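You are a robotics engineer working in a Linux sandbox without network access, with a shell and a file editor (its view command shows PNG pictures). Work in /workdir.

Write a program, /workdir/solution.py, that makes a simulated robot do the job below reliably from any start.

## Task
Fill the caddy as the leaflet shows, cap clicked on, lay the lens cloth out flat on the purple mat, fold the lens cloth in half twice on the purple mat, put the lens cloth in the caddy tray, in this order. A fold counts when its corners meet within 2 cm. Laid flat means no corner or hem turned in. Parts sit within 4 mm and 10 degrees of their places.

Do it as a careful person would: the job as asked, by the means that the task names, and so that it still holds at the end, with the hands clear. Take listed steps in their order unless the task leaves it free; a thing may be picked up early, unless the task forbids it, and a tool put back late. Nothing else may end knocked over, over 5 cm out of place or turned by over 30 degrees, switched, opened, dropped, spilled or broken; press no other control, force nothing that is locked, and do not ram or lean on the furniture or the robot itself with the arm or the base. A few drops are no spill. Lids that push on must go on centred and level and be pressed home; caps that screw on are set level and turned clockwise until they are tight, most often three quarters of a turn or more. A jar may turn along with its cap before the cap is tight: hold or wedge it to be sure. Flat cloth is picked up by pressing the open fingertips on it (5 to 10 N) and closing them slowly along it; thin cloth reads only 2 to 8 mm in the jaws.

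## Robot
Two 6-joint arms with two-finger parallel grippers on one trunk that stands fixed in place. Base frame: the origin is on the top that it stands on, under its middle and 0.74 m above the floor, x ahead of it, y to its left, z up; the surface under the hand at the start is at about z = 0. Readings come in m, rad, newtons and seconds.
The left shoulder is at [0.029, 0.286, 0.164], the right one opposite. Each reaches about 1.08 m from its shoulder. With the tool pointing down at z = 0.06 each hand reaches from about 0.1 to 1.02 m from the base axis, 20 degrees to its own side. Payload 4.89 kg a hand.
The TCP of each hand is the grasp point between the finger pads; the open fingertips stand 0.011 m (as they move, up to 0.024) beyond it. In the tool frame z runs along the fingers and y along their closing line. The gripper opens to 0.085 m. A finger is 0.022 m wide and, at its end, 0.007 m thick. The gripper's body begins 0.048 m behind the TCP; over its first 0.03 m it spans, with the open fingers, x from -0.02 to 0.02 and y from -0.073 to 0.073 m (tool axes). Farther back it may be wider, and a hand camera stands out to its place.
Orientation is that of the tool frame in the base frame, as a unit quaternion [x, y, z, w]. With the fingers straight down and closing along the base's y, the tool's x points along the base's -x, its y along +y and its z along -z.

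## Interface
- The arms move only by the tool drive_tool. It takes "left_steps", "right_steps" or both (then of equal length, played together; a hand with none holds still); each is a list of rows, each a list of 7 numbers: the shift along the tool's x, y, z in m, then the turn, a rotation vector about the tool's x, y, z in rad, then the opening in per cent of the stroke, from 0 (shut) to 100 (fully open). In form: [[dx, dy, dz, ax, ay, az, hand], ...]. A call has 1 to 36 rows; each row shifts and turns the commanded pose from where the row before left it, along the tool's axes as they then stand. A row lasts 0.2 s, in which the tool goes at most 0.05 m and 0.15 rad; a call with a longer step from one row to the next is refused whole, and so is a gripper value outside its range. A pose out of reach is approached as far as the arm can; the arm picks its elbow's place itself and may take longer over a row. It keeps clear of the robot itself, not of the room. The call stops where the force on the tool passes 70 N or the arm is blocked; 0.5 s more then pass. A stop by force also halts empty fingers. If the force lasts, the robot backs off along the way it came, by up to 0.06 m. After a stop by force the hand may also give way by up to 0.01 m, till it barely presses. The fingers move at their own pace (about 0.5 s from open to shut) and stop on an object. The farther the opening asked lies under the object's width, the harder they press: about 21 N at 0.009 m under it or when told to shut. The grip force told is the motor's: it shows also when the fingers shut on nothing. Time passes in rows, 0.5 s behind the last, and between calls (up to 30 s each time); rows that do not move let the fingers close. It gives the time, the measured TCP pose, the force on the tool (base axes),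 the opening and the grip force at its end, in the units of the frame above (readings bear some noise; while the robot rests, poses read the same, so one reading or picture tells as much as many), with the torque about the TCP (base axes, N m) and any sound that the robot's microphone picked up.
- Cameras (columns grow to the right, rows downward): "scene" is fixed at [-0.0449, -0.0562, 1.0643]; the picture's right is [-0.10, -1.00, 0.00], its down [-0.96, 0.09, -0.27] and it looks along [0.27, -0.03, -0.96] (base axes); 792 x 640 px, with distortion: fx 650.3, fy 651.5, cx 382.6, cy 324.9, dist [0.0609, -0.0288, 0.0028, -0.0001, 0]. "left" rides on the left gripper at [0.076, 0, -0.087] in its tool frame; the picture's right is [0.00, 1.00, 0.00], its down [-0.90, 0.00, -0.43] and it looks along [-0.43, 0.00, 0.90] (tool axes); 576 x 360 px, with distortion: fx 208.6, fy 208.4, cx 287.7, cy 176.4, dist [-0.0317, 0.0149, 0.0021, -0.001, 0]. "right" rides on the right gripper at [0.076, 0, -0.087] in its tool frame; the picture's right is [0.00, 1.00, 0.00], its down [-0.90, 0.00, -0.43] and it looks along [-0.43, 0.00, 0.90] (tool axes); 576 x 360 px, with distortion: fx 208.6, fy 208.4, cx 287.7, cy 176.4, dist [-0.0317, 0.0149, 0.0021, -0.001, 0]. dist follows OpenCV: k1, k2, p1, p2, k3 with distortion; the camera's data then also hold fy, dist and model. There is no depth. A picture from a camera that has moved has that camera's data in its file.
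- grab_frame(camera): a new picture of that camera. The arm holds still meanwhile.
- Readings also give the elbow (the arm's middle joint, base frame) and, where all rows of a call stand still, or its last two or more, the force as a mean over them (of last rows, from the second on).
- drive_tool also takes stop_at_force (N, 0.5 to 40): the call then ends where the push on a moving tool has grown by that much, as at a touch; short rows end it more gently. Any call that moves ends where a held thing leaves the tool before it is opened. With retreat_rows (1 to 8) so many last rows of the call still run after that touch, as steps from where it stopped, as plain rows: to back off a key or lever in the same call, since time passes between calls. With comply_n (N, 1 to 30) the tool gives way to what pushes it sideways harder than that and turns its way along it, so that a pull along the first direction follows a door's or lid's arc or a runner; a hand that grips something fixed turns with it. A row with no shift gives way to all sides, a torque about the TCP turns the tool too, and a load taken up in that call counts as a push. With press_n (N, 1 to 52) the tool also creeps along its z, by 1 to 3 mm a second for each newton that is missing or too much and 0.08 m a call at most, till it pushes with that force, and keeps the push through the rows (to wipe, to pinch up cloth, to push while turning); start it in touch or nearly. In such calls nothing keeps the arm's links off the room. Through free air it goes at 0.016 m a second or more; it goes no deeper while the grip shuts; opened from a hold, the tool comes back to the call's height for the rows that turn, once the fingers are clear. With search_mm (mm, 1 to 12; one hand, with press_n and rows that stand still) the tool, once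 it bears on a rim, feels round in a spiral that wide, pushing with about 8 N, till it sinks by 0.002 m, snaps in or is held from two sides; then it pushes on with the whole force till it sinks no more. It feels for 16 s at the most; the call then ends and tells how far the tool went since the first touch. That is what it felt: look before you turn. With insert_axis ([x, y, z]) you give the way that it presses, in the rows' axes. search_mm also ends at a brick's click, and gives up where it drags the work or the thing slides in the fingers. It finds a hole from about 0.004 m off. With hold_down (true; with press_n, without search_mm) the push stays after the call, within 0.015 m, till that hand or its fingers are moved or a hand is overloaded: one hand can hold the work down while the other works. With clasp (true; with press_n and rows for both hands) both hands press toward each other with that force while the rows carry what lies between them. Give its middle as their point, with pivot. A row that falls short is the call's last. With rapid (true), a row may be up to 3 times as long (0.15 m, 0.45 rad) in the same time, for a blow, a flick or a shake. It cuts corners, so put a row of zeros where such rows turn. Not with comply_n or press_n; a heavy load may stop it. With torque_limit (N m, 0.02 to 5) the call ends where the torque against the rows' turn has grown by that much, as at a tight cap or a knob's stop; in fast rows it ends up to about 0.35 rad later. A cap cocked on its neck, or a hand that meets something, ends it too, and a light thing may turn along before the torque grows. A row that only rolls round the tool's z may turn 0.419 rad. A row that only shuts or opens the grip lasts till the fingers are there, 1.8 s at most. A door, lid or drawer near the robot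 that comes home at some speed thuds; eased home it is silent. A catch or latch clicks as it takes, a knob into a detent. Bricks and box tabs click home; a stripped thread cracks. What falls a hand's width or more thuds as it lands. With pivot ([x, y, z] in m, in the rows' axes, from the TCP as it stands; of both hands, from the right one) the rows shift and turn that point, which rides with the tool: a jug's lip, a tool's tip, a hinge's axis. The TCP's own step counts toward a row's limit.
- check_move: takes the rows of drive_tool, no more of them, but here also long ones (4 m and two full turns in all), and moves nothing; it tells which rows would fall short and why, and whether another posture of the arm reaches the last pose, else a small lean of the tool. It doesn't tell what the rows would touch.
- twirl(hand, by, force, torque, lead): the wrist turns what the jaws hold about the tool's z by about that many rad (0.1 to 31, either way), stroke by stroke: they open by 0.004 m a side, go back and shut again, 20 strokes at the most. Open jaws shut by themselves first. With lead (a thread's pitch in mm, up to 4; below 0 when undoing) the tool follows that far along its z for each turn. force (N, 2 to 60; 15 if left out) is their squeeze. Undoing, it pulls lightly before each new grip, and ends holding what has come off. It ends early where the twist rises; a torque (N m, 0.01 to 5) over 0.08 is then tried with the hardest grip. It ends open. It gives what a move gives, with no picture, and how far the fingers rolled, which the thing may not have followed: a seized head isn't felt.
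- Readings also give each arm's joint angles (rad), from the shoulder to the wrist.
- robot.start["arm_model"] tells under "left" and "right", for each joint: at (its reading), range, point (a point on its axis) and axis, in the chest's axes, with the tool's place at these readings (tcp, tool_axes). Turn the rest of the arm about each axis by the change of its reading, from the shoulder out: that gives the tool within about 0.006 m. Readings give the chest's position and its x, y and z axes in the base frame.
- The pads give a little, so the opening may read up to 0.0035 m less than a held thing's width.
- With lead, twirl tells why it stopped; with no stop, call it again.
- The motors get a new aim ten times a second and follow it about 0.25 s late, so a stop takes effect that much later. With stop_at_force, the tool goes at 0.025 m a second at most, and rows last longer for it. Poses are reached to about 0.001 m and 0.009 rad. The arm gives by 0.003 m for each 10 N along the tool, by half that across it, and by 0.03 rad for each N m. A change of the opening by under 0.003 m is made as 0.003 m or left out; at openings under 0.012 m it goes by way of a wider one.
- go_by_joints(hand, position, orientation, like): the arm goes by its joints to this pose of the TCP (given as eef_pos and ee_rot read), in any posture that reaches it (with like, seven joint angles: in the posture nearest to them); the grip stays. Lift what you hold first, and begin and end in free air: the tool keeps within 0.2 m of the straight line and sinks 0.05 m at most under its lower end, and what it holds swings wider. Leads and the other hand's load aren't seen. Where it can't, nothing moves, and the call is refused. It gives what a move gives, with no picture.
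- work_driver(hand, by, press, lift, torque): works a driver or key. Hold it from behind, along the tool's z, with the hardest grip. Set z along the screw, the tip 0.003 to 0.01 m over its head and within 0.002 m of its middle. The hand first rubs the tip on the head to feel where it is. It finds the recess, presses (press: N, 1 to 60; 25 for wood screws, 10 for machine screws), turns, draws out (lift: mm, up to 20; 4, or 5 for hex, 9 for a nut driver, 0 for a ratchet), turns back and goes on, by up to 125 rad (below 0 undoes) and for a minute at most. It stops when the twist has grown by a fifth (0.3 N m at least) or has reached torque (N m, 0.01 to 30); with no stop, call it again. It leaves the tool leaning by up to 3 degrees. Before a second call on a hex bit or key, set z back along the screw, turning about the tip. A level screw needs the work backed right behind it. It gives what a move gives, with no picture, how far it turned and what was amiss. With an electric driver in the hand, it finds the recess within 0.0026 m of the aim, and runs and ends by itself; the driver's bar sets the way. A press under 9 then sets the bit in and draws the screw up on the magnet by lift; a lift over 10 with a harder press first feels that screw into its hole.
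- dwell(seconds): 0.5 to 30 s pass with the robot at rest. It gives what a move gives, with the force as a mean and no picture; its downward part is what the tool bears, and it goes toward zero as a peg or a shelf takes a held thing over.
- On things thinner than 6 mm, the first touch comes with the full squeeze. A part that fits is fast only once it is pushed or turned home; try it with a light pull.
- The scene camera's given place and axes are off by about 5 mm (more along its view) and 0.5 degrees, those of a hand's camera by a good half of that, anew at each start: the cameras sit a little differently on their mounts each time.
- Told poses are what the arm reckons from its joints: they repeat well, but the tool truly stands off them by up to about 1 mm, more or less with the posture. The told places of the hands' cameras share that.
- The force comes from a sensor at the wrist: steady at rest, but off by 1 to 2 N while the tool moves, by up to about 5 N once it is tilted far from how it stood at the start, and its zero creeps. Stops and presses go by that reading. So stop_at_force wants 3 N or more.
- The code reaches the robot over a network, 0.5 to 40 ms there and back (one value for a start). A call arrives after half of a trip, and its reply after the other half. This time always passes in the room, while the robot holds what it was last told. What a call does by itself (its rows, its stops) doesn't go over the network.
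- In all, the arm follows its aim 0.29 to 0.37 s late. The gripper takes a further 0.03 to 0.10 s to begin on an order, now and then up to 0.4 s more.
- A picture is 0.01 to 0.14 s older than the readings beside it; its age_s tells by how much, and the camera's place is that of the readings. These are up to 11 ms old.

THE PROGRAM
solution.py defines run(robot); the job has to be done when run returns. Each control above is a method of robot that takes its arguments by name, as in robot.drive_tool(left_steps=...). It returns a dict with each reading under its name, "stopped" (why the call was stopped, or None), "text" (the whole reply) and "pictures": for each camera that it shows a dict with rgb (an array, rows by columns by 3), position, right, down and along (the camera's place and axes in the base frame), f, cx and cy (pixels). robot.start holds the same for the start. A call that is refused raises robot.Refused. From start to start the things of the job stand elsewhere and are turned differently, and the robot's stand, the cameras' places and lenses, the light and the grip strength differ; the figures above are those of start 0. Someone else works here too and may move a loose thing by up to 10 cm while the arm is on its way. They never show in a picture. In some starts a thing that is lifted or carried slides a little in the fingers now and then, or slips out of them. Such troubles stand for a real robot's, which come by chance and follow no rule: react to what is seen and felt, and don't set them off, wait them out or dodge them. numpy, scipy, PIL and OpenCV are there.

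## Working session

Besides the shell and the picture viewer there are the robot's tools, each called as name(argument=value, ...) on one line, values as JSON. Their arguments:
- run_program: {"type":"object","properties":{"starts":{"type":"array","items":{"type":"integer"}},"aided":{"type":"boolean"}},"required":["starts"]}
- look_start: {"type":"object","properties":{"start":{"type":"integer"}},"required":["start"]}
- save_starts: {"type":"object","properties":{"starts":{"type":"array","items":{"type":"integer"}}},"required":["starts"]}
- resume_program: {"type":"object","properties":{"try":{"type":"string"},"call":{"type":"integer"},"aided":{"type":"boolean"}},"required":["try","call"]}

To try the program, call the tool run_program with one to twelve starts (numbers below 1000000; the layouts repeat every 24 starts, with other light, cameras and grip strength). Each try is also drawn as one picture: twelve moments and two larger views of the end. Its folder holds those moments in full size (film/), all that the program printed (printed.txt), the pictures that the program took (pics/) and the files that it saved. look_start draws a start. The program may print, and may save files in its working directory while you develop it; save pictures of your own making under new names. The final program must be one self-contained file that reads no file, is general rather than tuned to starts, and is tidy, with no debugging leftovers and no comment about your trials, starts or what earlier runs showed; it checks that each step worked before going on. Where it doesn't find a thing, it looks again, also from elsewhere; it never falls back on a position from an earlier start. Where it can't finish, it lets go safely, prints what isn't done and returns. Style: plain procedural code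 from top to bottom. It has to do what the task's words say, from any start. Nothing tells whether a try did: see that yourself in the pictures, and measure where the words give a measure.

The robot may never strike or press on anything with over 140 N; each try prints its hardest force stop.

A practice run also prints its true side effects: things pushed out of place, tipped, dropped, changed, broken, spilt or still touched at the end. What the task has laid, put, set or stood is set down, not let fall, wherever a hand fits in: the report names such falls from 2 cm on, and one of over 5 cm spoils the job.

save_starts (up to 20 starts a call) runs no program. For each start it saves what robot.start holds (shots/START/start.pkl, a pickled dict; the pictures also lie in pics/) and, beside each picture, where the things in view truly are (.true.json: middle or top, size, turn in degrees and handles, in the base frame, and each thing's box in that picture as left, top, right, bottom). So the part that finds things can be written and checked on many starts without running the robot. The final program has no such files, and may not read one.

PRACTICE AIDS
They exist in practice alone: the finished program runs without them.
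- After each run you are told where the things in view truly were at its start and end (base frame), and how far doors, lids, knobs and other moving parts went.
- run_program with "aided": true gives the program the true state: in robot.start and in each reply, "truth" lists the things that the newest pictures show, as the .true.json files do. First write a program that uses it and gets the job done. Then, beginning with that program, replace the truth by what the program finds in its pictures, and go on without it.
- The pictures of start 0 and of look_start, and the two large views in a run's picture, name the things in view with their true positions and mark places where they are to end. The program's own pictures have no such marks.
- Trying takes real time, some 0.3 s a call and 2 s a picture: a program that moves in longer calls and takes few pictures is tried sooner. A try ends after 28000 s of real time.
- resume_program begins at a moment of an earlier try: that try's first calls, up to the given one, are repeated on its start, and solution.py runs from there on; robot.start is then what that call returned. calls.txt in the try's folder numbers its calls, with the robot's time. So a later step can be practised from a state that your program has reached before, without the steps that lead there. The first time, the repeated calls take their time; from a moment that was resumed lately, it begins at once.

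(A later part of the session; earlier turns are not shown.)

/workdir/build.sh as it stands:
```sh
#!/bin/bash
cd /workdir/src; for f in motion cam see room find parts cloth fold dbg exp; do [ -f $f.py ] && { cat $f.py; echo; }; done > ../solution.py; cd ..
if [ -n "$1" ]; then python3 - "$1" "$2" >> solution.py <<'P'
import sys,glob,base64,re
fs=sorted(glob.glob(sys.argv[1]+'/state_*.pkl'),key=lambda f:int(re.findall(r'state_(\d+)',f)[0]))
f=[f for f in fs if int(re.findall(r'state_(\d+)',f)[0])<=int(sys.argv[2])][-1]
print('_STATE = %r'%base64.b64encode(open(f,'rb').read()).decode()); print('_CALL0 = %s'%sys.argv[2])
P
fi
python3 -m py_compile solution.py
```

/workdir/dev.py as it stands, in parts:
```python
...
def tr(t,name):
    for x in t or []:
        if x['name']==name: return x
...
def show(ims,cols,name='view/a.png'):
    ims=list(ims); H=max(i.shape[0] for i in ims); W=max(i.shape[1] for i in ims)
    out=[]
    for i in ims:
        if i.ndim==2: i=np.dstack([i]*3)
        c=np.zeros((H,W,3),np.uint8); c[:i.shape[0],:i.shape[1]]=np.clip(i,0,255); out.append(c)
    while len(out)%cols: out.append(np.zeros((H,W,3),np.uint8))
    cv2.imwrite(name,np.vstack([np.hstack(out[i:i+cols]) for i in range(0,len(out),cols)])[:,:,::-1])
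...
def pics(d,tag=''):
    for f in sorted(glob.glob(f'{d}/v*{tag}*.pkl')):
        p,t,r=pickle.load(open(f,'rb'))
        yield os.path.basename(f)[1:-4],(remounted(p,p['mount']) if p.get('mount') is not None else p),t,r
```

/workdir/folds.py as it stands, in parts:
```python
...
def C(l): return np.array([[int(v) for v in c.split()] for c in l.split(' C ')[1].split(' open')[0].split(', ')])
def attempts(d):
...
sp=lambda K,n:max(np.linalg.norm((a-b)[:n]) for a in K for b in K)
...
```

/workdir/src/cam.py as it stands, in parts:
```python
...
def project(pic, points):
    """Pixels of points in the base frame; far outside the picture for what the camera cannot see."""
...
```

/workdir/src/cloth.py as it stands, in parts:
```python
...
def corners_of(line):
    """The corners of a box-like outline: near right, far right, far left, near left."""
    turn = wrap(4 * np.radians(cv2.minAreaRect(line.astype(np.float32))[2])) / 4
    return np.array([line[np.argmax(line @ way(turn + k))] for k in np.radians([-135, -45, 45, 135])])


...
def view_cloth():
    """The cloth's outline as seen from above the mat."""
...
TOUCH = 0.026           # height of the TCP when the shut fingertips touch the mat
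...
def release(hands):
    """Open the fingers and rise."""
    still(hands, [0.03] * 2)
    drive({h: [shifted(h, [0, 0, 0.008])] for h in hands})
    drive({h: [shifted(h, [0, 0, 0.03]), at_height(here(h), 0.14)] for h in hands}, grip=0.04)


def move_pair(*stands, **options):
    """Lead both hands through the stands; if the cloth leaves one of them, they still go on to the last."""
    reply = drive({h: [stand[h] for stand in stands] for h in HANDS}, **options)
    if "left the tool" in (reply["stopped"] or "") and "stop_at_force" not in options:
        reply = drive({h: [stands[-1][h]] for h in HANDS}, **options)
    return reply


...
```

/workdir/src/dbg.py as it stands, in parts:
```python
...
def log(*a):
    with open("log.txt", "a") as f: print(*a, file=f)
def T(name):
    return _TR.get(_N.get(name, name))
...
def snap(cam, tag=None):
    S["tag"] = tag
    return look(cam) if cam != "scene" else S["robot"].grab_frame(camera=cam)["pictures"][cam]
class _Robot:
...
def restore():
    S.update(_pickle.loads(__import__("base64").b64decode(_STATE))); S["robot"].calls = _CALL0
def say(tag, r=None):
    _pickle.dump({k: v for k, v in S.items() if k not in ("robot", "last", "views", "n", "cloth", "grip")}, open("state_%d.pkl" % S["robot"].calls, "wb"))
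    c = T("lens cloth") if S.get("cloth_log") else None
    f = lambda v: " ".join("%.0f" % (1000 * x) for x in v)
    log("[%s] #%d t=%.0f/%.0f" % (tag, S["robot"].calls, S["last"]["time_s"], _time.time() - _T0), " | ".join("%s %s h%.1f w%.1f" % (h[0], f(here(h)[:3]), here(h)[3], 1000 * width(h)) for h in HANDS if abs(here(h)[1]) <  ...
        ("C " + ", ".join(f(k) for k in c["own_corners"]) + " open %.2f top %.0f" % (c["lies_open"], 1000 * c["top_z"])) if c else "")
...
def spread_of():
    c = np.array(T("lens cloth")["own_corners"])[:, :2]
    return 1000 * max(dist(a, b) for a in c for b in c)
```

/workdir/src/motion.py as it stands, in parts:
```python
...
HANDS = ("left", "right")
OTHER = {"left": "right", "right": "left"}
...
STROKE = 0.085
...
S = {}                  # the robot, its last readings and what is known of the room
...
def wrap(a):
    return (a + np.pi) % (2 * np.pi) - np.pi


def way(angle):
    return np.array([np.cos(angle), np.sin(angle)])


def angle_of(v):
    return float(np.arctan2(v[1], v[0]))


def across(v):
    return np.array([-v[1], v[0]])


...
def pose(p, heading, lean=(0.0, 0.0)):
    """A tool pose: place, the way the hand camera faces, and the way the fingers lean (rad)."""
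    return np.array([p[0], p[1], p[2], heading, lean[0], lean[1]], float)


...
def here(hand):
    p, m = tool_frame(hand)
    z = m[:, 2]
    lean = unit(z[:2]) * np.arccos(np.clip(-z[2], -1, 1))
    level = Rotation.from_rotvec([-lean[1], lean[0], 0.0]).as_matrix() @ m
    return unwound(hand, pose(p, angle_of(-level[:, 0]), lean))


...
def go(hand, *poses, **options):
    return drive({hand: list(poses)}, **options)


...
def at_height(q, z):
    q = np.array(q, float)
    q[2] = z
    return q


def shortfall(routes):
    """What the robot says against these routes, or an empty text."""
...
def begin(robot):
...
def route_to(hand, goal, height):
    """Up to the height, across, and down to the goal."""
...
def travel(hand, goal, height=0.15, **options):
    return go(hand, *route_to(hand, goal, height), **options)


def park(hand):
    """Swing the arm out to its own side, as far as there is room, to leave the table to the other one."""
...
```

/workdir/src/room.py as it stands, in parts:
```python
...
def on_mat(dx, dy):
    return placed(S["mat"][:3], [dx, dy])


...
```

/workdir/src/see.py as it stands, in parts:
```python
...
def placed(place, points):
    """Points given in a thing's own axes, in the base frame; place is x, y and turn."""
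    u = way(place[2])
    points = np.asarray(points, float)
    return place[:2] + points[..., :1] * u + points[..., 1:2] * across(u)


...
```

```bash
cd /workdir; cat dev.py; ls runs | wc -l; df -h /workdir | tail -1
```

```text
import pickle,glob,sys,os,json
for _f in ('motion','cam','see','room','find'): exec(open(f'src/{_f}.py').read())
def load(d,tag):
    return pickle.load(open(sorted(glob.glob(f'{d}/v*{tag}*.pkl'))[0],'rb'))
def tr(t,name):
    for x in t or []:
        if x['name']==name: return x
def runs(p): return sorted(glob.glob(f'runs/{p}_*'),key=lambda f:int(f.split('start')[-1].split('_')[0]))
def show(ims,cols,name='view/a.png'):
    ims=list(ims); H=max(i.shape[0] for i in ims); W=max(i.shape[1] for i in ims)
    out=[]
    for i in ims:
        if i.ndim==2: i=np.dstack([i]*3)
        c=np.zeros((H,W,3),np.uint8); c[:i.shape[0],:i.shape[1]]=np.clip(i,0,255); out.append(c)
    while len(out)%cols: out.append(np.zeros((H,W,3),np.uint8))
    cv2.imwrite(name,np.vstack([np.hstack(out[i:i+cols]) for i in range(0,len(out),cols)])[:,:,::-1])
NM={'brush':'dust brush','tube':'swab tube','bottle':'mist bottle','cap':'mist bottle cap'}
def pics(d,tag=''):
    for f in sorted(glob.glob(f'{d}/v*{tag}*.pkl')):
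        p,t,r=pickle.load(open(f,'rb'))
        yield os.path.basename(f)[1:-4],(remounted(p,p['mount']) if p.get('mount') is not None else p),t,r
136
/dev/vda        252G  6.4G   75G   8% /
```

```bash
cd /workdir && cat > hang.py <<'E'
# hang.py PREFIXES: fold-2 hang state flare vs result
import sys,glob,re,numpy as np
from folds import C,sp
for p in sys.argv[1].split(','):
  for d in sorted(glob.glob(f'runs/{p}_*'),key=lambda f:int(f.split('start')[-1].split('_')[0])):
    one=None
    for l in open(d+'/log.txt'):
        if l.startswith('[strip]') and ' C ' in l: one=C(l)
        if l.startswith('[held]'): call=re.search(r'#(\d+) t=\d+/(\d+)',l).groups(); held=C(l)
        if l.startswith('[hang]') and one is not None:
            hang=C(l); y=int(l.split(' l ')[1].split()[1])
        if l.startswith('[laid]') and one is not None:
            o=np.argsort(one[:,1]); idx=[*o[2:][np.argsort(one[o[2:],0])],*o[:2][np.argsort(one[o[:2],0])][::-1]]
            K=C(l)[idx]; H=hang[idx]; yl=int(l.split(' l ')[1].split()[1])
            print(d[5:8],d.split('start')[-1],'#%s/%s'%call,'| z0',*['%2d'%z for z in held[idx][:,2]],'| hang',*['%3d/%2d'%(h[1]-y,h[2]) for h in H],'| len',*['%3d'%(k[1]-yl) for k in K],'| %2.0f'%sp(K,2))
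            one=None
E
python3 hang.py 036,037,038,039
```

```text
037 51 #275/955 | z0  5  3  3 15 | hang  15/33  17/21   5/25 -12/28 | len 120 126 121 116 | 10
037 52 #211/743 | z0 12 12  3  8 | hang  21/29  26/35   5/24 -14/26 | len 120 118 118 117 | 13
037 52 #390/1461 | z0  6  3  3  8 | hang  17/29  10/22  -7/22 -17/27 | len 123 125 120 116 | 16
037 54 #239/762 | z0 17  8  3  5 | hang  21/33  25/23   7/22  -1/29 | len 115 127 126 117 | 22
037 55 #238/849 | z0  5  3  3  5 | hang  13/32  10/19 -10/20 -11/29 | len 122 122 124 116 | 18
037 58 #270/1036 | z0  7  8  4  8 | hang  16/26  20/20  10/19  -7/26 | len 124 122 126 117 |  9
037 59 #208/754 | z0  6  3  3  5 | hang  23/32  -2/17  -4/20 -16/28 | len 121 127 123 117 | 10
037 60 #310/1183 | z0 16 11  8 10 | hang  28/32  24/29 -10/22 -18/27 | len 118 120 121 115 | 17
038 53 #375/1178 | z0  6  3  6 17 | hang  18/28  17/21  -3/21 -18/32 | len 120 123 122 115 | 11
038 54 #228/722 | z0  5  4  3 12 | hang  20/28  19/21  10/23  -3/30 | len 123 127 125 114 | 13
038 62 #342/1268 | z0  9 13 10  8 | hang  26/36  31/19  -3/36  -3/48 | len 109 132 112  98 | 72
038 63 #233/833 | z0  7  6 12 11 | hang   9/33   7/22 -17/25 -20/33 | len 123 126 124 116 | 13
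038 65 #240/756 | z0  8  3  3  5 | hang  24/30  13/19  12/21   0/27 | len 124 127 123 115 | 18
038 65 #430/1453 | z0 12  7  7  6 | hang  21/18  29/19 -14/41  -6/49 | len 129 128 106  98 | 70
038 66 #324/1082 | z0  9  7  3  6 | hang  19/31  23/24  -3/19  -6/27 | len 124 127 125 119 |  9
038 67 #234/816 | z0  9  3  3 16 | hang  23/29   9/22  -3/22 -13/35 | len 125 124 120  94 | 32
039 56 #229/989 | z0  5  3 11 10 | hang  21/29  26/22 -11/29 -11/27 | len 118 123 110 118 | 16
039 57 #206/1051 | z0  7  6  8 10 | hang  16/27  11/20 -11/19  -8/26 | len 126 125 122 119 | 15
039 61 #217/803 | z0  5  3  6  9 | hang  19/29  11/22 -14/20 -12/36 | len 124 122 120 101 | 27
039 68 #252/1048 | z0 10  7  4 13 | hang  14/31   0/19 -13/20 -20/32 | len 119 128 126 112 | 16
039 69 #200/799 | z0 17  3  3  5 | hang  40/39  21/20   4/18   1/22 | len 117 126 125 121 | 22
039 69 #374/1777 | z0 12 16 11 19 | hang  25/14  28/16 -19/41 -30/46 | len 133 127 101  74 | 86
039 69 #556/2724 | z0 13  6 17 10 | hang  26/32  14/21 -10/29   1/25 | len 119 126 109 120 | 19
039 70 #210/825 | z0 12  8  6  6 | hang  22/35  19/25  -5/21  -5/29 | len 119 124 123 118 | 14
039 70 #370/1702 | z0 10 10  3  6 | hang  20/30  21/23   6/19 -33/35 | len 124 123 123  80 | 45
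039 71 #222/951 | z0  5  3  4 14 | hang  17/24  11/21  -7/20 -13/29 | len 128 125 125 122 | 24
039 71 #465/2085 | z0  6  3  7  7 | hang  25/34  -4/21 -15/20 -15/33 | len 120 126 124 115 | 11
039 72 #235/1041 | z0  5  3  5  6 | hang  14/30  16/22  -8/20  -6/33 | len 122 125 125 116 | 14
039 74 #362/1513 | z0 14  6  3 10 | hang -17/ 3   3/30 -86/ 3  21/55 | len 136 112  83  84 | 141
039 74 #513/2215 | z0 11  3  3  7 | hang  22/33   5/21  12/22 -14/31 | len 119 126 125 114 | 13
039 76 #184/642 | z0  6  3  4  5 | hang  23/25  18/20 -12/19 -26/34 | len 124 125 120 111 | 21
039 79 #267/1233 | z0  9  3  6  7 | hang  15/31   7/22 -12/21  -8/30 | len 124 123 122 114 | 16
039 88 #259/1066 | z0  7  3 16 15 | hang  20/34  11/20  -9/32 -16/27 | len 121 124  86 123 | 39
```

```bash
cd /workdir && cat > /tmp/g1.py <<'E'
exec(open('dev.py').read())
ims=[]
for s in (88,61,76,56):
    L=list(pics(f'runs/039_start{s}','side'))[-2:]
    for n,p,t,r in L:
        c=np.array(tr(t,'lens cloth')['own_corners']); m=project(p,c.mean(0)[None])[0].astype(int)
        im=p['rgb'].copy(); k=4
        x0,y0=np.clip(m[0]-60,0,576-120),np.clip(m[1]-45,0,360-90)
        im=cv2.resize(im[y0:y0+90,x0:x0+120],None,fx=k,fy=k,interpolation=cv2.INTER_CUBIC)
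        for q in project(p,c): cv2.circle(im,(int((q[0]-x0+.5)*k),int((q[1]-y0+.5)*k)),3,(255,0,0),-1)
        ims.append(im)
show(ims,4)
E
python3 /tmp/g1.py
```

```text
(no output)
```

View /workdir/view/a.png

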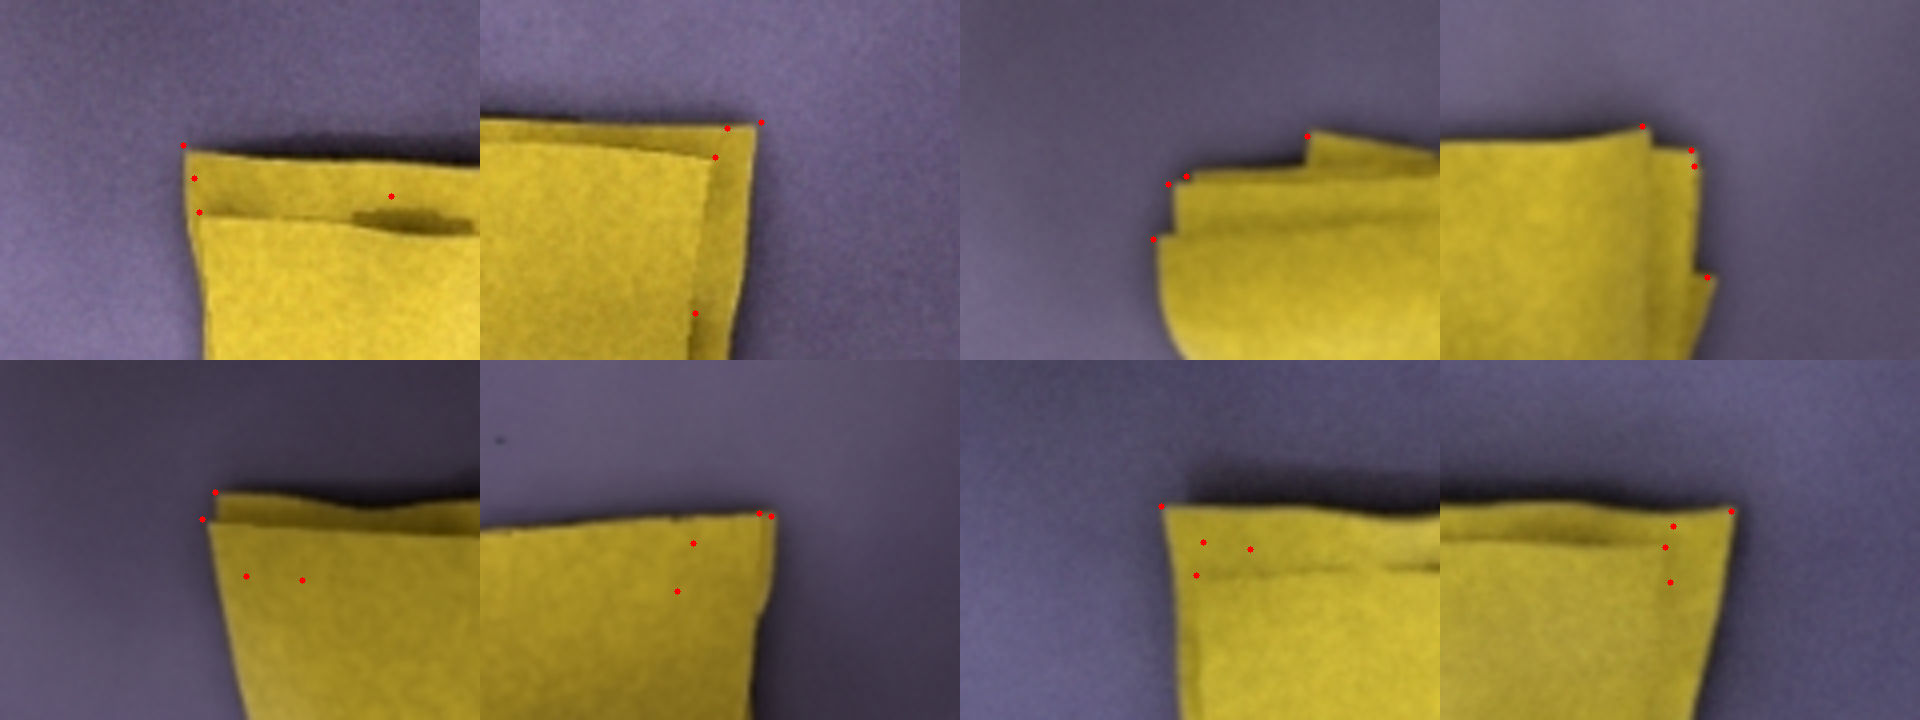

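```bash
cd /workdir && cp src/exp.py exp_full.py && cat > src/exp.py <<'E'
def lay_path(crease, drag, path, tag, step=0.015):
    held = {h: here(h) for h in HANDS}
    a, b = (q[:2] for q in held.values())
    turn = wrap(2 * (angle_of(across(drag)) - angle_of(a - b))) / 2
    spin = np.array([0, 0, turn])
    def stand(back, z):
        return {h: pose([*(crease - back * drag + placed(spin, q[:2] - (a + b) / 2)), z], q[3] + turn, placed(spin, q[4:]))
                for h, q in held.items()}
    move_pair({h: at_height(q, 0.17) for h, q in held.items()}, stand(path[0][0], 0.17), step=0.02, hold=2)
    say("hang"); snap("left", "hang")
    for p in path:
        move_pair(stand(*p), step=step)
        say("  via")
    say("laid " + tag); log("SPREAD %.1f" % spread_of())
OLD = [(0.17, 0.15), (0.02, 0.05), (0.0, TOUCH + 0.005)]
NEW = [(0.24, 0.152), (0.12, 0.125), (0.015, 0.05), (0.0, TOUCH + 0.005)]
def run(robot):
    begin(_Robot(robot)); restore()
    S["cloth_log"] = True
    drag = way(S["mat"][2] - np.pi / 2)
    lay_path(on_mat(-0.02, -0.1), drag, NEW, "new")
    lay_path(on_mat(-0.02, -0.06), drag, OLD, "old")
    lay_path(on_mat(-0.02, -0.1), drag, NEW, "new")
    release(HANDS)
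    line = view_cloth()
    corner = corners_of(line)[2]
    for heading, lean, d, z in ((-1.57, 0.9, 0.02, 0.08), (-1.57, 1.1, 0.04, 0.085), (-2.0, 1.0, 0.03, 0.08)):
        q = pose([*(corner + d * way(heading) + [-0.01, 0]), z], heading, lean * way(heading))
        for h in ("left", "right"):
            park(OTHER[h])
            if not shortfall({h: route_to(h, q, 0.2)}):
                travel(h, q, 0.2, grip=STROKE); say("low " + h); snap(h, "low")
                go(h, at_height(q, 0.2))
                break
E
./build.sh runs/039_start88 259
```

```text
(no output)
```

resume_program(try="runs/039_start88", call=259, aided=true)

```text
start 88: the program ran to its end; ended at 538 s after 35 calls; force stops 0; side effects: none; picture: runs/040_start88/film.png
truly, at the start (base frame, m): dust brush middle [0.409, 0.291, 0.007], turned -4.0 degrees; swab tube middle [0.472, 0.243, 0.036], turned 44.0 degrees; mist bottle middle [0.335, 0.18, 0.05], turned 167.0 degrees; mist bottle cap middle [0.126, 0.192, 0.013], turned -154.0 degrees; lens cloth middle [0.043, 0.241, 0.018], its own corners [[0.129, 0.206, 0.012], [0.101, 0.288, 0.023], [-0.024, 0.231, 0.001], [0.026, 0.135, 0.001]], 24% lying open; purple mat top [0.33, -0.04, 0.002], turned -90.0 degrees; caddy tray top [0.272, -0.332, 0.004], turned -90.0 degrees; leaflet middle [0.599, -0.386, 0.133], turned -90.0 degrees; cleaning caddy middle [0.3, -0.332, 0.01], turned -90.0 degrees; thumb nut middle [0.435, 0.44, 0.009], turned -90.0 degrees; top pad middle [0.37, 0.415, 0.006], turned -90.0 degrees; thumb nut middle [0.435, 0.492, 0.009], turned -90.0 degrees
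truly, at the end (base frame, m): dust brush middle [0.395, -0.335, 0.022], turned -90.0 degrees; swab tube middle [0.395, -0.407, 0.04], turned -1.0 degrees; mist bottle middle [0.395, -0.258, 0.054], turned 107.0 degrees; mist bottle cap middle [0.395, -0.258, 0.094], turned 117.0 degrees; lens cloth middle [0.307, -0.083, 0.01], its own corners [[0.372, -0.057, 0.005], [0.373, -0.027, 0.01], [0.379, -0.017, 0.003], [0.367, -0.019, 0.003]], 26% lying open; purple mat top [0.33, -0.04, 0.002], turned -90.0 degrees; cleaning caddy middle [0.3, -0.332, 0.01], turned -90.0 degrees; leaflet middle [0.599, -0.386, 0.133], turned -90.0 degrees
```

```bash
cd /workdir && cut -c1-200 runs/040_start88/log.txt; ls runs/040_start88/*.pkl | grep /v
```

```text
[hang] #260 t=481/981 l 370 100 169 h-3.1 w2.3 | r 250 99 170 h0.0 w2.0  C 369 89 32, 372 124 34, 378 116 20, 369 83 27 open 0.11 top 162
[  via] #262 t=482/987 l 370 100 153 h-3.1 w2.3 | r 251 100 152 h0.0 w2.0  C 371 86 16, 373 120 16, 379 104 3, 372 80 11 open 0.10 top 144
[  via] #263 t=485/998 l 369 -21 125 h-3.1 w2.3 | r 250 -20 125 h0.0 w2.0  C 375 7 3, 375 42 11, 382 47 3, 369 41 3 open 0.17 top 117
[  via] #264 t=488/1009 l 368 -125 50 h-3.1 w2.3 | r 249 -125 49 h0.0 w2.0  C 373 -39 15, 372 -13 22, 379 -10 3, 365 -15 3 open 0.24 top 41
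[  via] #265 t=489/1014 l 371 -141 34 h-3.1 w2.3 | r 250 -140 33 h0.0 w2.0  C 372 -55 7, 370 -25 11, 377 -17 3, 363 -23 3 open 0.25 top 34
[laid new] #265 t=489/1014 l 371 -141 34 h-3.1 w2.3 | r 250 -140 33 h0.0 w2.0  C 372 -55 7, 370 -25 11, 377 -17 3, 363 -23 3 open 0.25 top 34
SPREAD 38.3
[hang] #266 t=493/1033 l 370 70 168 h-3.1 w2.3 | r 250 70 168 h0.0 w2.0  C 372 68 37, 373 88 31, 380 82 19, 368 59 24 open 0.09 top 158
[  via] #268 t=494/1039 l 370 70 150 h-3.1 w2.3 | r 250 69 150 h0.0 w2.0  C 372 67 20, 375 91 15, 379 78 3, 367 57 8 open 0.10 top 141
[  via] #269 t=498/1051 l 370 -80 50 h-3.1 w2.3 | r 249 -80 51 h0.0 w2.0  C 370 -6 5, 373 34 9, 380 40 3, 367 35 3 open 0.24 top 42
[  via] #270 t=499/1054 l 370 -101 33 h-3.1 w2.3 | r 249 -100 32 h0.0 w2.0  C 370 -15 5, 370 16 9, 378 23 3, 364 21 3 open 0.25 top 35
[laid old] #270 t=499/1054 l 370 -101 33 h-3.1 w2.3 | r 249 -100 32 h0.0 w2.0  C 370 -15 5, 370 16 9, 378 23 3, 364 21 3 open 0.25 top 35
SPREAD 38.8
[hang] #271 t=504/1074 l 370 100 167 h-3.1 w2.3 | r 249 99 169 h0.0 w2.0  C 366 102 39, 372 118 31, 378 109 18, 369 91 23 open 0.09 top 159
[  via] #273 t=505/1080 l 371 100 152 h-3.1 w2.3 | r 249 101 152 h0.0 w2.0  C 368 100 24, 375 119 18, 379 106 4, 372 89 9 open 0.09 top 143
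[  via] #274 t=507/1091 l 370 -20 124 h-3.1 w2.3 | r 249 -20 125 h0.0 w2.0  C 374 7 12, 376 41 11, 382 47 3, 371 43 3 open 0.16 top 116
[  via] #275 t=510/1102 l 370 -124 50 h-3.1 w2.3 | r 249 -126 49 h0.0 w2.0  C 372 -50 5, 374 -14 9, 379 -3 3, 367 -8 3 open 0.24 top 40
[  via] #276 t=511/1107 l 370 -141 34 h-3.1 w2.3 | r 249 -140 33 h0.0 w2.0  C 372 -57 4, 372 -27 11, 378 -17 3, 367 -19 3 open 0.25 top 37
[laid new] #276 t=511/1107 l 370 -141 34 h-3.1 w2.3 | r 249 -140 33 h0.0 w2.0  C 372 -57 4, 372 -27 11, 378 -17 3, 367 -19 3 open 0.25 top 37
SPREAD 40.4
[view] #281 t=519/1128 l 408 340 301 h-1.6 w85.2 | r 320 -39 360 h0.0 w85.2  C 372 -57 5, 373 -27 10, 379 -17 3, 367 -19 3 open 0.26 top 34
   area 0.254 lacks [141, 195, 136, 133, 193, 139] blunt [5, 4, 3, 6]
[low left] #284 t=530/1140 l 364 -41 80 h-1.6 w85.2  C 372 -57 5, 373 -27 10, 379 -17 3, 367 -19 3 open 0.26 top 34
[low left] #288 t=533/1144 l 364 -62 85 h-1.6 w85.2  C 372 -57 5, 373 -27 10, 379 -17 3, 367 -19 3 open 0.26 top 34
[low left] #292 t=536/1150 l 351 -49 80 h-2.0 w85.2  C 372 -57 5, 373 -27 10, 379 -17 3, 367 -19 3 open 0.26 top 34
runs/040_start88/v001_left_hang.pkl
runs/040_start88/v002_left_hang.pkl
runs/040_start88/v003_left_hang.pkl
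runs/040_start88/v004_right_view_cloth.pkl
runs/040_start88/v005_left_low.pkl
runs/040_start88/v006_left_low.pkl
runs/040_start88/v007_left_low.pkl
```

```bash
cd /workdir && cat > /tmp/g2.py <<'E'
exec(open('dev.py').read())
ims=[]
for tag in ('hang','low'):
  for n,p,t,r in pics(sys.argv[1],tag):
        c=np.array(tr(t,'lens cloth')['own_corners']); m=project(p,c.mean(0)[None])[0].astype(int)
        im=p['rgb'].copy(); k=4
        x0,y0=np.clip(m[0]-80,0,576-160),np.clip(m[1]-55,0,360-110)
        im=cv2.resize(im[y0:y0+110,x0:x0+160],None,fx=k,fy=k,interpolation=cv2.INTER_CUBIC)
        for q in project(p,c): cv2.circle(im,(int((q[0]-x0+.5)*k),int((q[1]-y0+.5)*k)),3,(255,0,0),-1)
        ims.append(im[::-1,::-1])
        print(n,np.round(p['position'],3))
show(ims,3)
E
python3 /tmp/g2.py runs/040_start88
```

```text
001_left_hang [0.476 0.102 0.213]
002_left_hang [0.475 0.072 0.212]
003_left_hang [0.475 0.105 0.21 ]
005_left_low [0.363 0.074 0.072]
006_left_low [0.362 0.051 0.055]
007_left_low [0.398 0.056 0.062]
```

View /workdir/view/a.png

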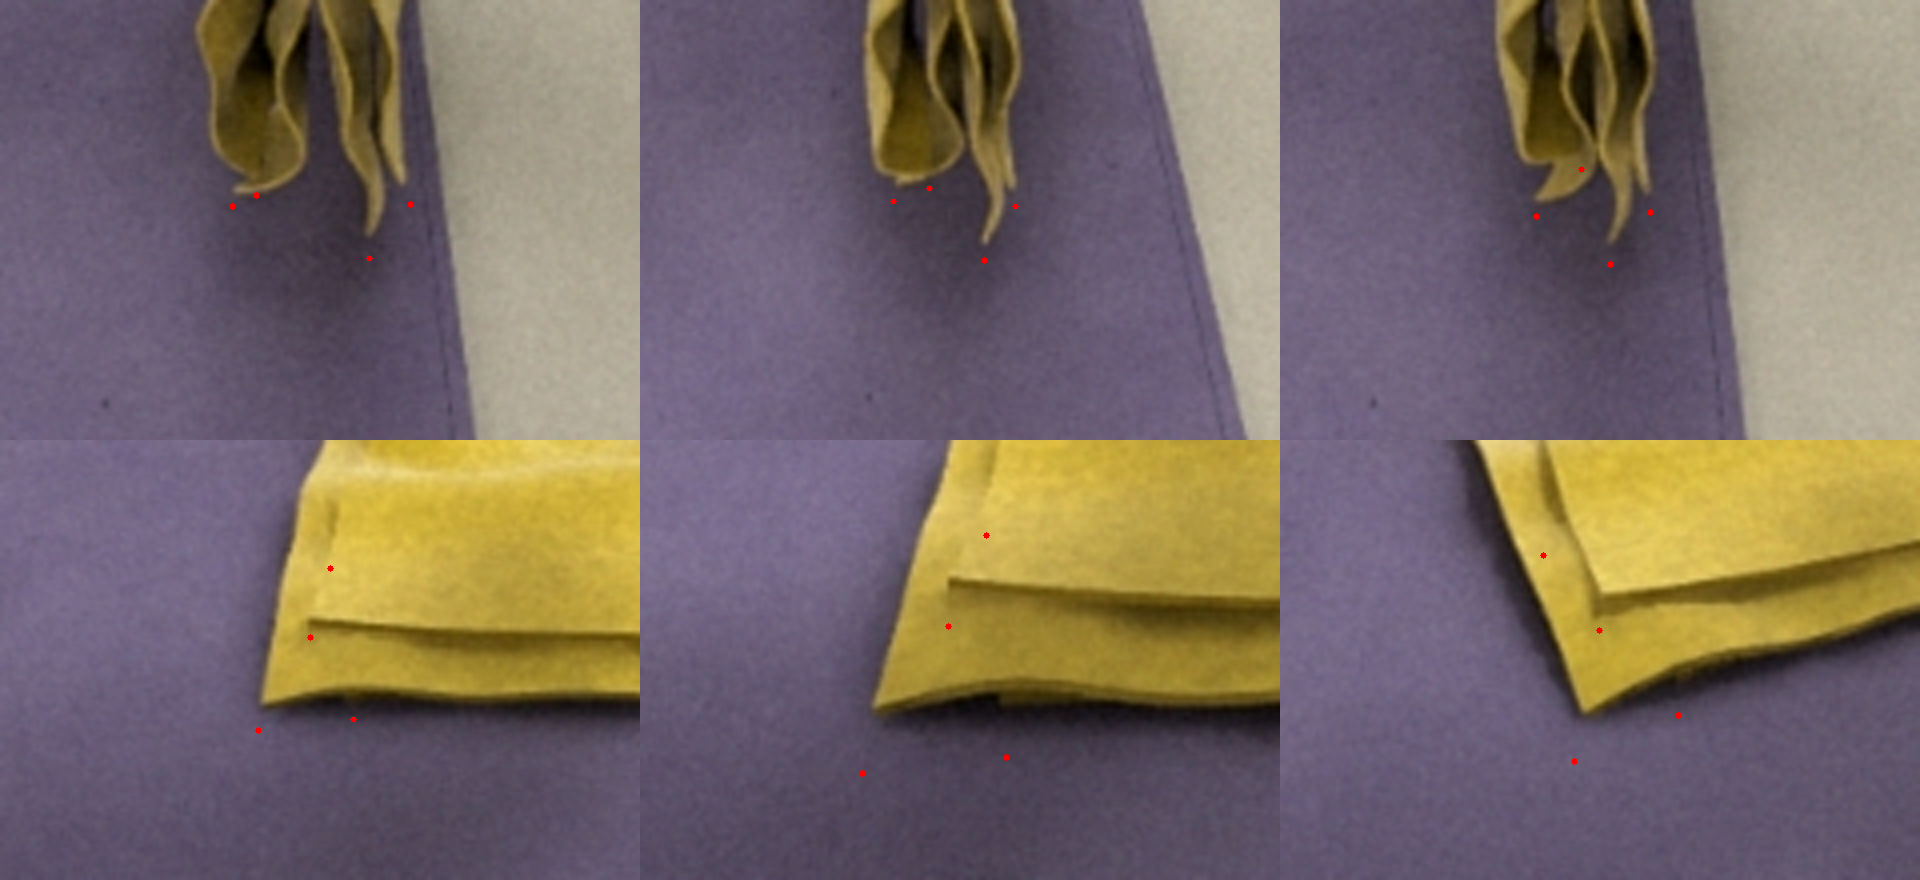

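```bash
cd /workdir && cat > /tmp/g3.py <<'E'
exec(open('dev.py').read())
ims=[]
for d in sys.argv[1:]:
  d,a=d.split(':'); 
  L=list(pics('runs/'+d,''))
  idx=[i for i,x in enumerate(L) if x[0].endswith('_far')][int(a)]
  for n,p,t,r in L[idx:idx+6]:
    if 'side' in n: break
    if not ('far' in n or 'edge' in n): continue
    c=np.array(tr(t,'lens cloth')['own_corners']); o=np.argsort(c[:,1]); cc=c[o[:2]]
    if 'far' in n: cc=cc[[np.argmax(cc[:,0])]]
    m=project(p,cc.mean(0)[None])[0].astype(int)
    im=p['rgb'].copy(); k=4
    x0,y0=np.clip(m[0]-55,0,576-110),np.clip(m[1]-40,0,360-80)
    im=cv2.resize(im[y0:y0+80,x0:x0+110],None,fx=k,fy=k,interpolation=cv2.INTER_CUBIC)
    for q in project(p,cc): cv2.circle(im,(int((q[0]-x0+.5)*k),int((q[1]-y0+.5)*k)),3,(255,0,0),-1)
    cv2.putText(im,d[-2:]+' '+n,(5,20),0,.6,(255,255,255),1)
    ims.append(im)
  while len(ims)%4: ims.append(ims[-1]*0)
show(ims,4)
E
python3 /tmp/g3.py 039_start88:-1 039_start70:-1 039_start61:-1
```

```text
(no output)
```

View /workdir/view/a.png

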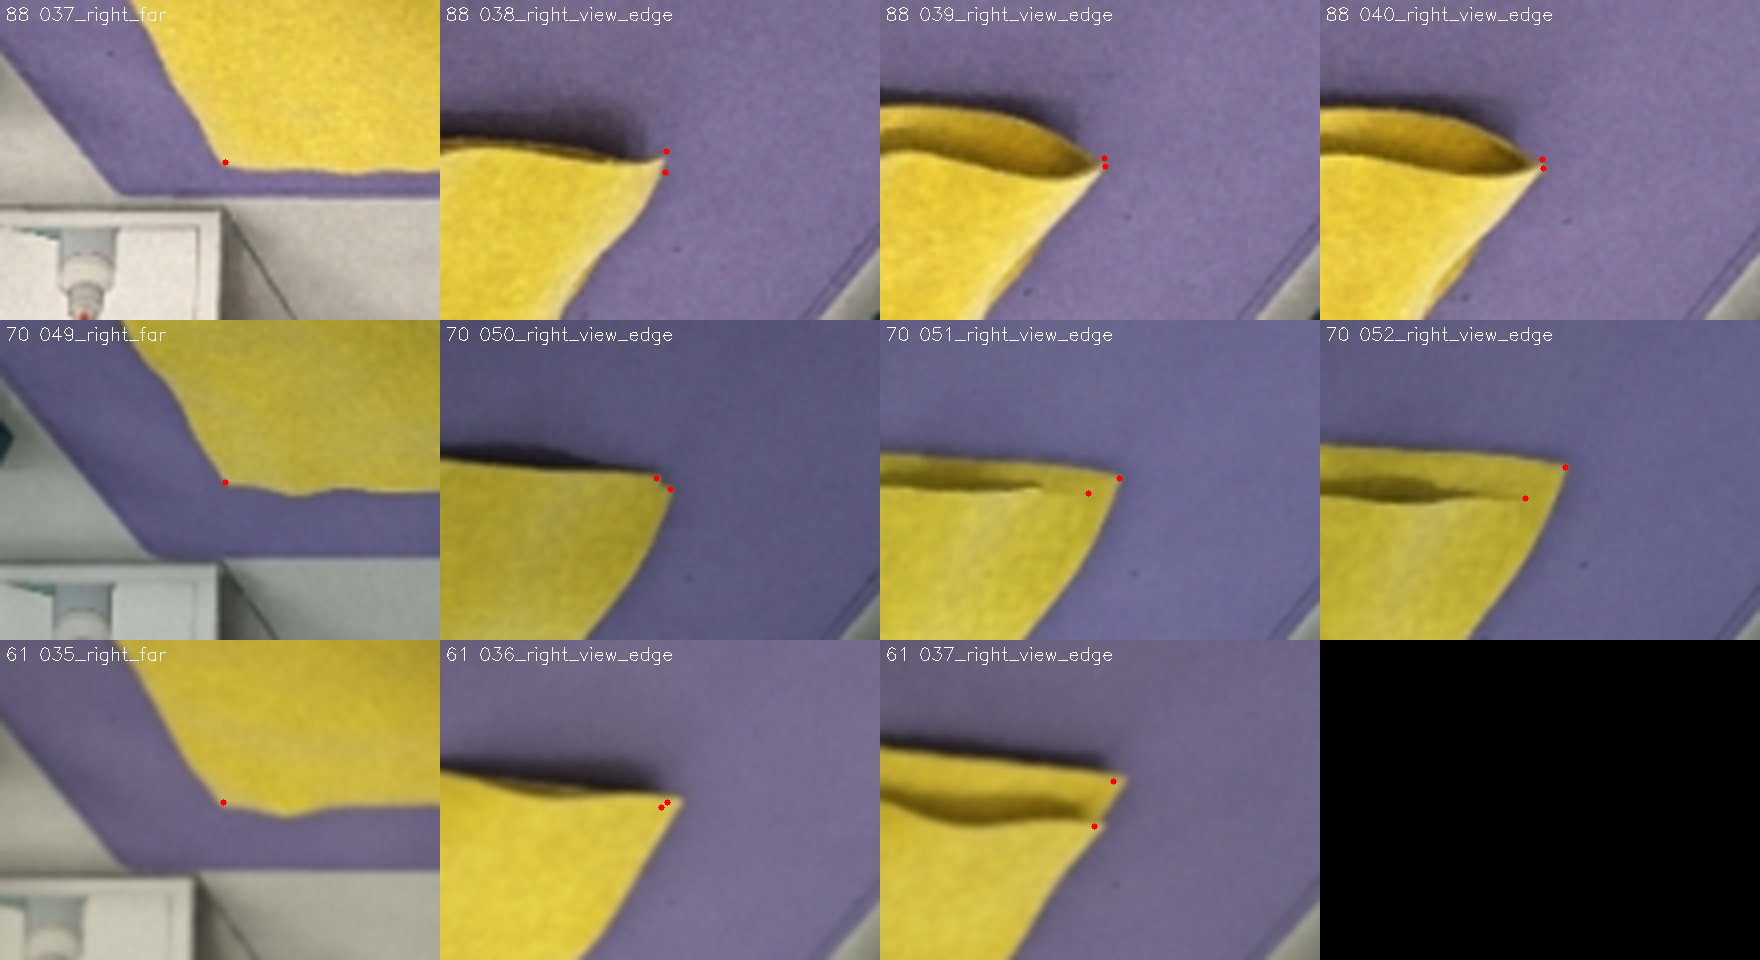

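```bash
cd /workdir && cat > tray.py <<'E'
import sys,glob,numpy as np
from folds import *
D=[]
for p in sys.argv[1].split(','):
  for d in sorted(glob.glob(f'runs/{p}_*'),key=lambda f:int(f.split('start')[-1].split('_')[0])):
    for a in attempts(d):
        if 'tray' not in a: continue
        K=a['two'][a['idx']]; T=a['tray'][a['idx']]
        k=(K-K[1])[[0,2,3],:2]; t=(T-T[1])[[0,2,3],:2]
        print(d[5:8],d.split('start')[-1],'| mat',*['%3d'%v for v in k.ravel()],'| tray',*['%3d'%v for v in t.ravel()],'| z',*['%2d'%z for z in T[:,2]],'| %2.0f %2.0f'%(sp(K,2),sp(T,2)))
        if sp(K,2)<25: D.append(np.r_[k.ravel(),t.ravel()])
D=np.array(D); print('mean',D.mean(0).round(1)); print('sd',D.std(0).round(1)); print('sd diff',(D[:,6:]-D[:,:6]).std(0).round(1))
E
python3 tray.py 037,038,039
```

```text
037 51 | mat  -6  -4  -1  -4  -2 -10 | tray  -2 -11  -4  -3   1 -14 | z 17 21 17  5 | 10 14
037 52 | mat  -2   2  10  -1   2  -2 | tray  -7  13   6  12  -6   9 | z 17 15  8  5 | 12 15
037 52 | mat   0  -1  16  -5   7 -11 | tray   7  -9  15  -3   5 -11 | z  9  6  7  5 | 17 15
037 55 | mat -18   1  -6   2 -11  -7 | tray -14 -11  -6   2  -3 -14 | z 10  5  5  5 | 18 18
037 58 | mat  -3   1   2   0  -1 -10 | tray   0 -10   3   0   1 -10 | z 14 19 10  5 | 11 10
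037 59 | mat  -7  -6   0  -6  -1 -13 | tray  -5 -10   1  -4  -1 -10 | z 12  8  7  5 | 13 11
037 60 | mat -17  -1   0   2  -1  -5 | tray -15  -7   0   3   1  -7 | z 24 20  5  5 | 17 18
038 53 | mat   1  -3   4  -2  -6  -9 | tray   6 -12   1  -1  -8 -10 | z 10  9  7  5 | 12 14
038 54 | mat  -8  -3  -1  -1  -2 -13 | tray  -3  -5  -1  -1  -3 -12 | z 15 14 12  6 | 13 12
038 63 | mat -12  -2  -5  -1  -4  -9 | tray  -5 -10  -9  -2  -8 -12 | z 13 10  5  5 | 12 14
038 66 | mat  -1  -4   2  -2  -3  -8 | tray   3  -2   1   1  -5  -3 | z 13 11  8  6 |  9  8
039 56 | mat -11  -5  -9 -14  -9  -5 | tray -11 -19   1 -15   0  -5 | z 12 18  7  5 | 17 22
039 57 | mat  -6   0   5  -3  -3  -6 | tray  -2  -5   5  -2  -3  -6 | z 13 12  9  5 | 11  9
039 61 | mat  -9   4   1  -3   7 -24 | tray  -4  -9   0  -1   4 -19 | z 11  9  7  5 | 32 19
039 68 | mat  -8  -9  -6  -2   1 -16 | tray  -7 -14  -5  -2   2 -15 | z 13  6  5  5 | 16 16
039 70 | mat  -5   2   1  -1 -13 -43 | tray   1 -13   1   4  -4 -11 | z  9 17  7  5 | 46 17
039 71 | mat   0  -5   5  -2   1 -11 | tray   6 -19   4  -2   1 -13 | z  9  6  5  6 | 11 20
039 72 | mat -13  -2  -4   1  -2  -9 | tray -12 -10  -1  -1   0 -10 | z 11  8  5  6 | 13 16
039 74 | mat  -8  -7 -10  -2  -3 -13 | tray  -9  -7 -11  -1  -6 -11 | z 19  5 12  6 | 13 13
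039 76 | mat  -3   2 -14  -4 -16 -14 | tray   6 -17  -5  -2  -2 -17 | z 12 15  9  5 | 21 19
039 79 | mat  -3   1  12  -1   2 -10 | tray   9 -18  10  -1  -1  -9 | z 10  7  5  5 | 15 20
039 88 | mat  -9  -3  -9 -38  -6  -1 | tray  -8 -13  -2 -42  -3  -2 | z 19  5  7  5 | 39 42
mean [-6.6 -2.4  0.  -2.4 -2.7 -9.5 -2.9 -9.6  0.3 -1.2 -1.8 -9.5]
sd [5.5 3.1 7.5 3.4 5.  3.4 7.3 7.1 6.2 4.7 3.5 5.5]
sd diff [3.7 7.  3.6 3.  4.9 3.7]
```

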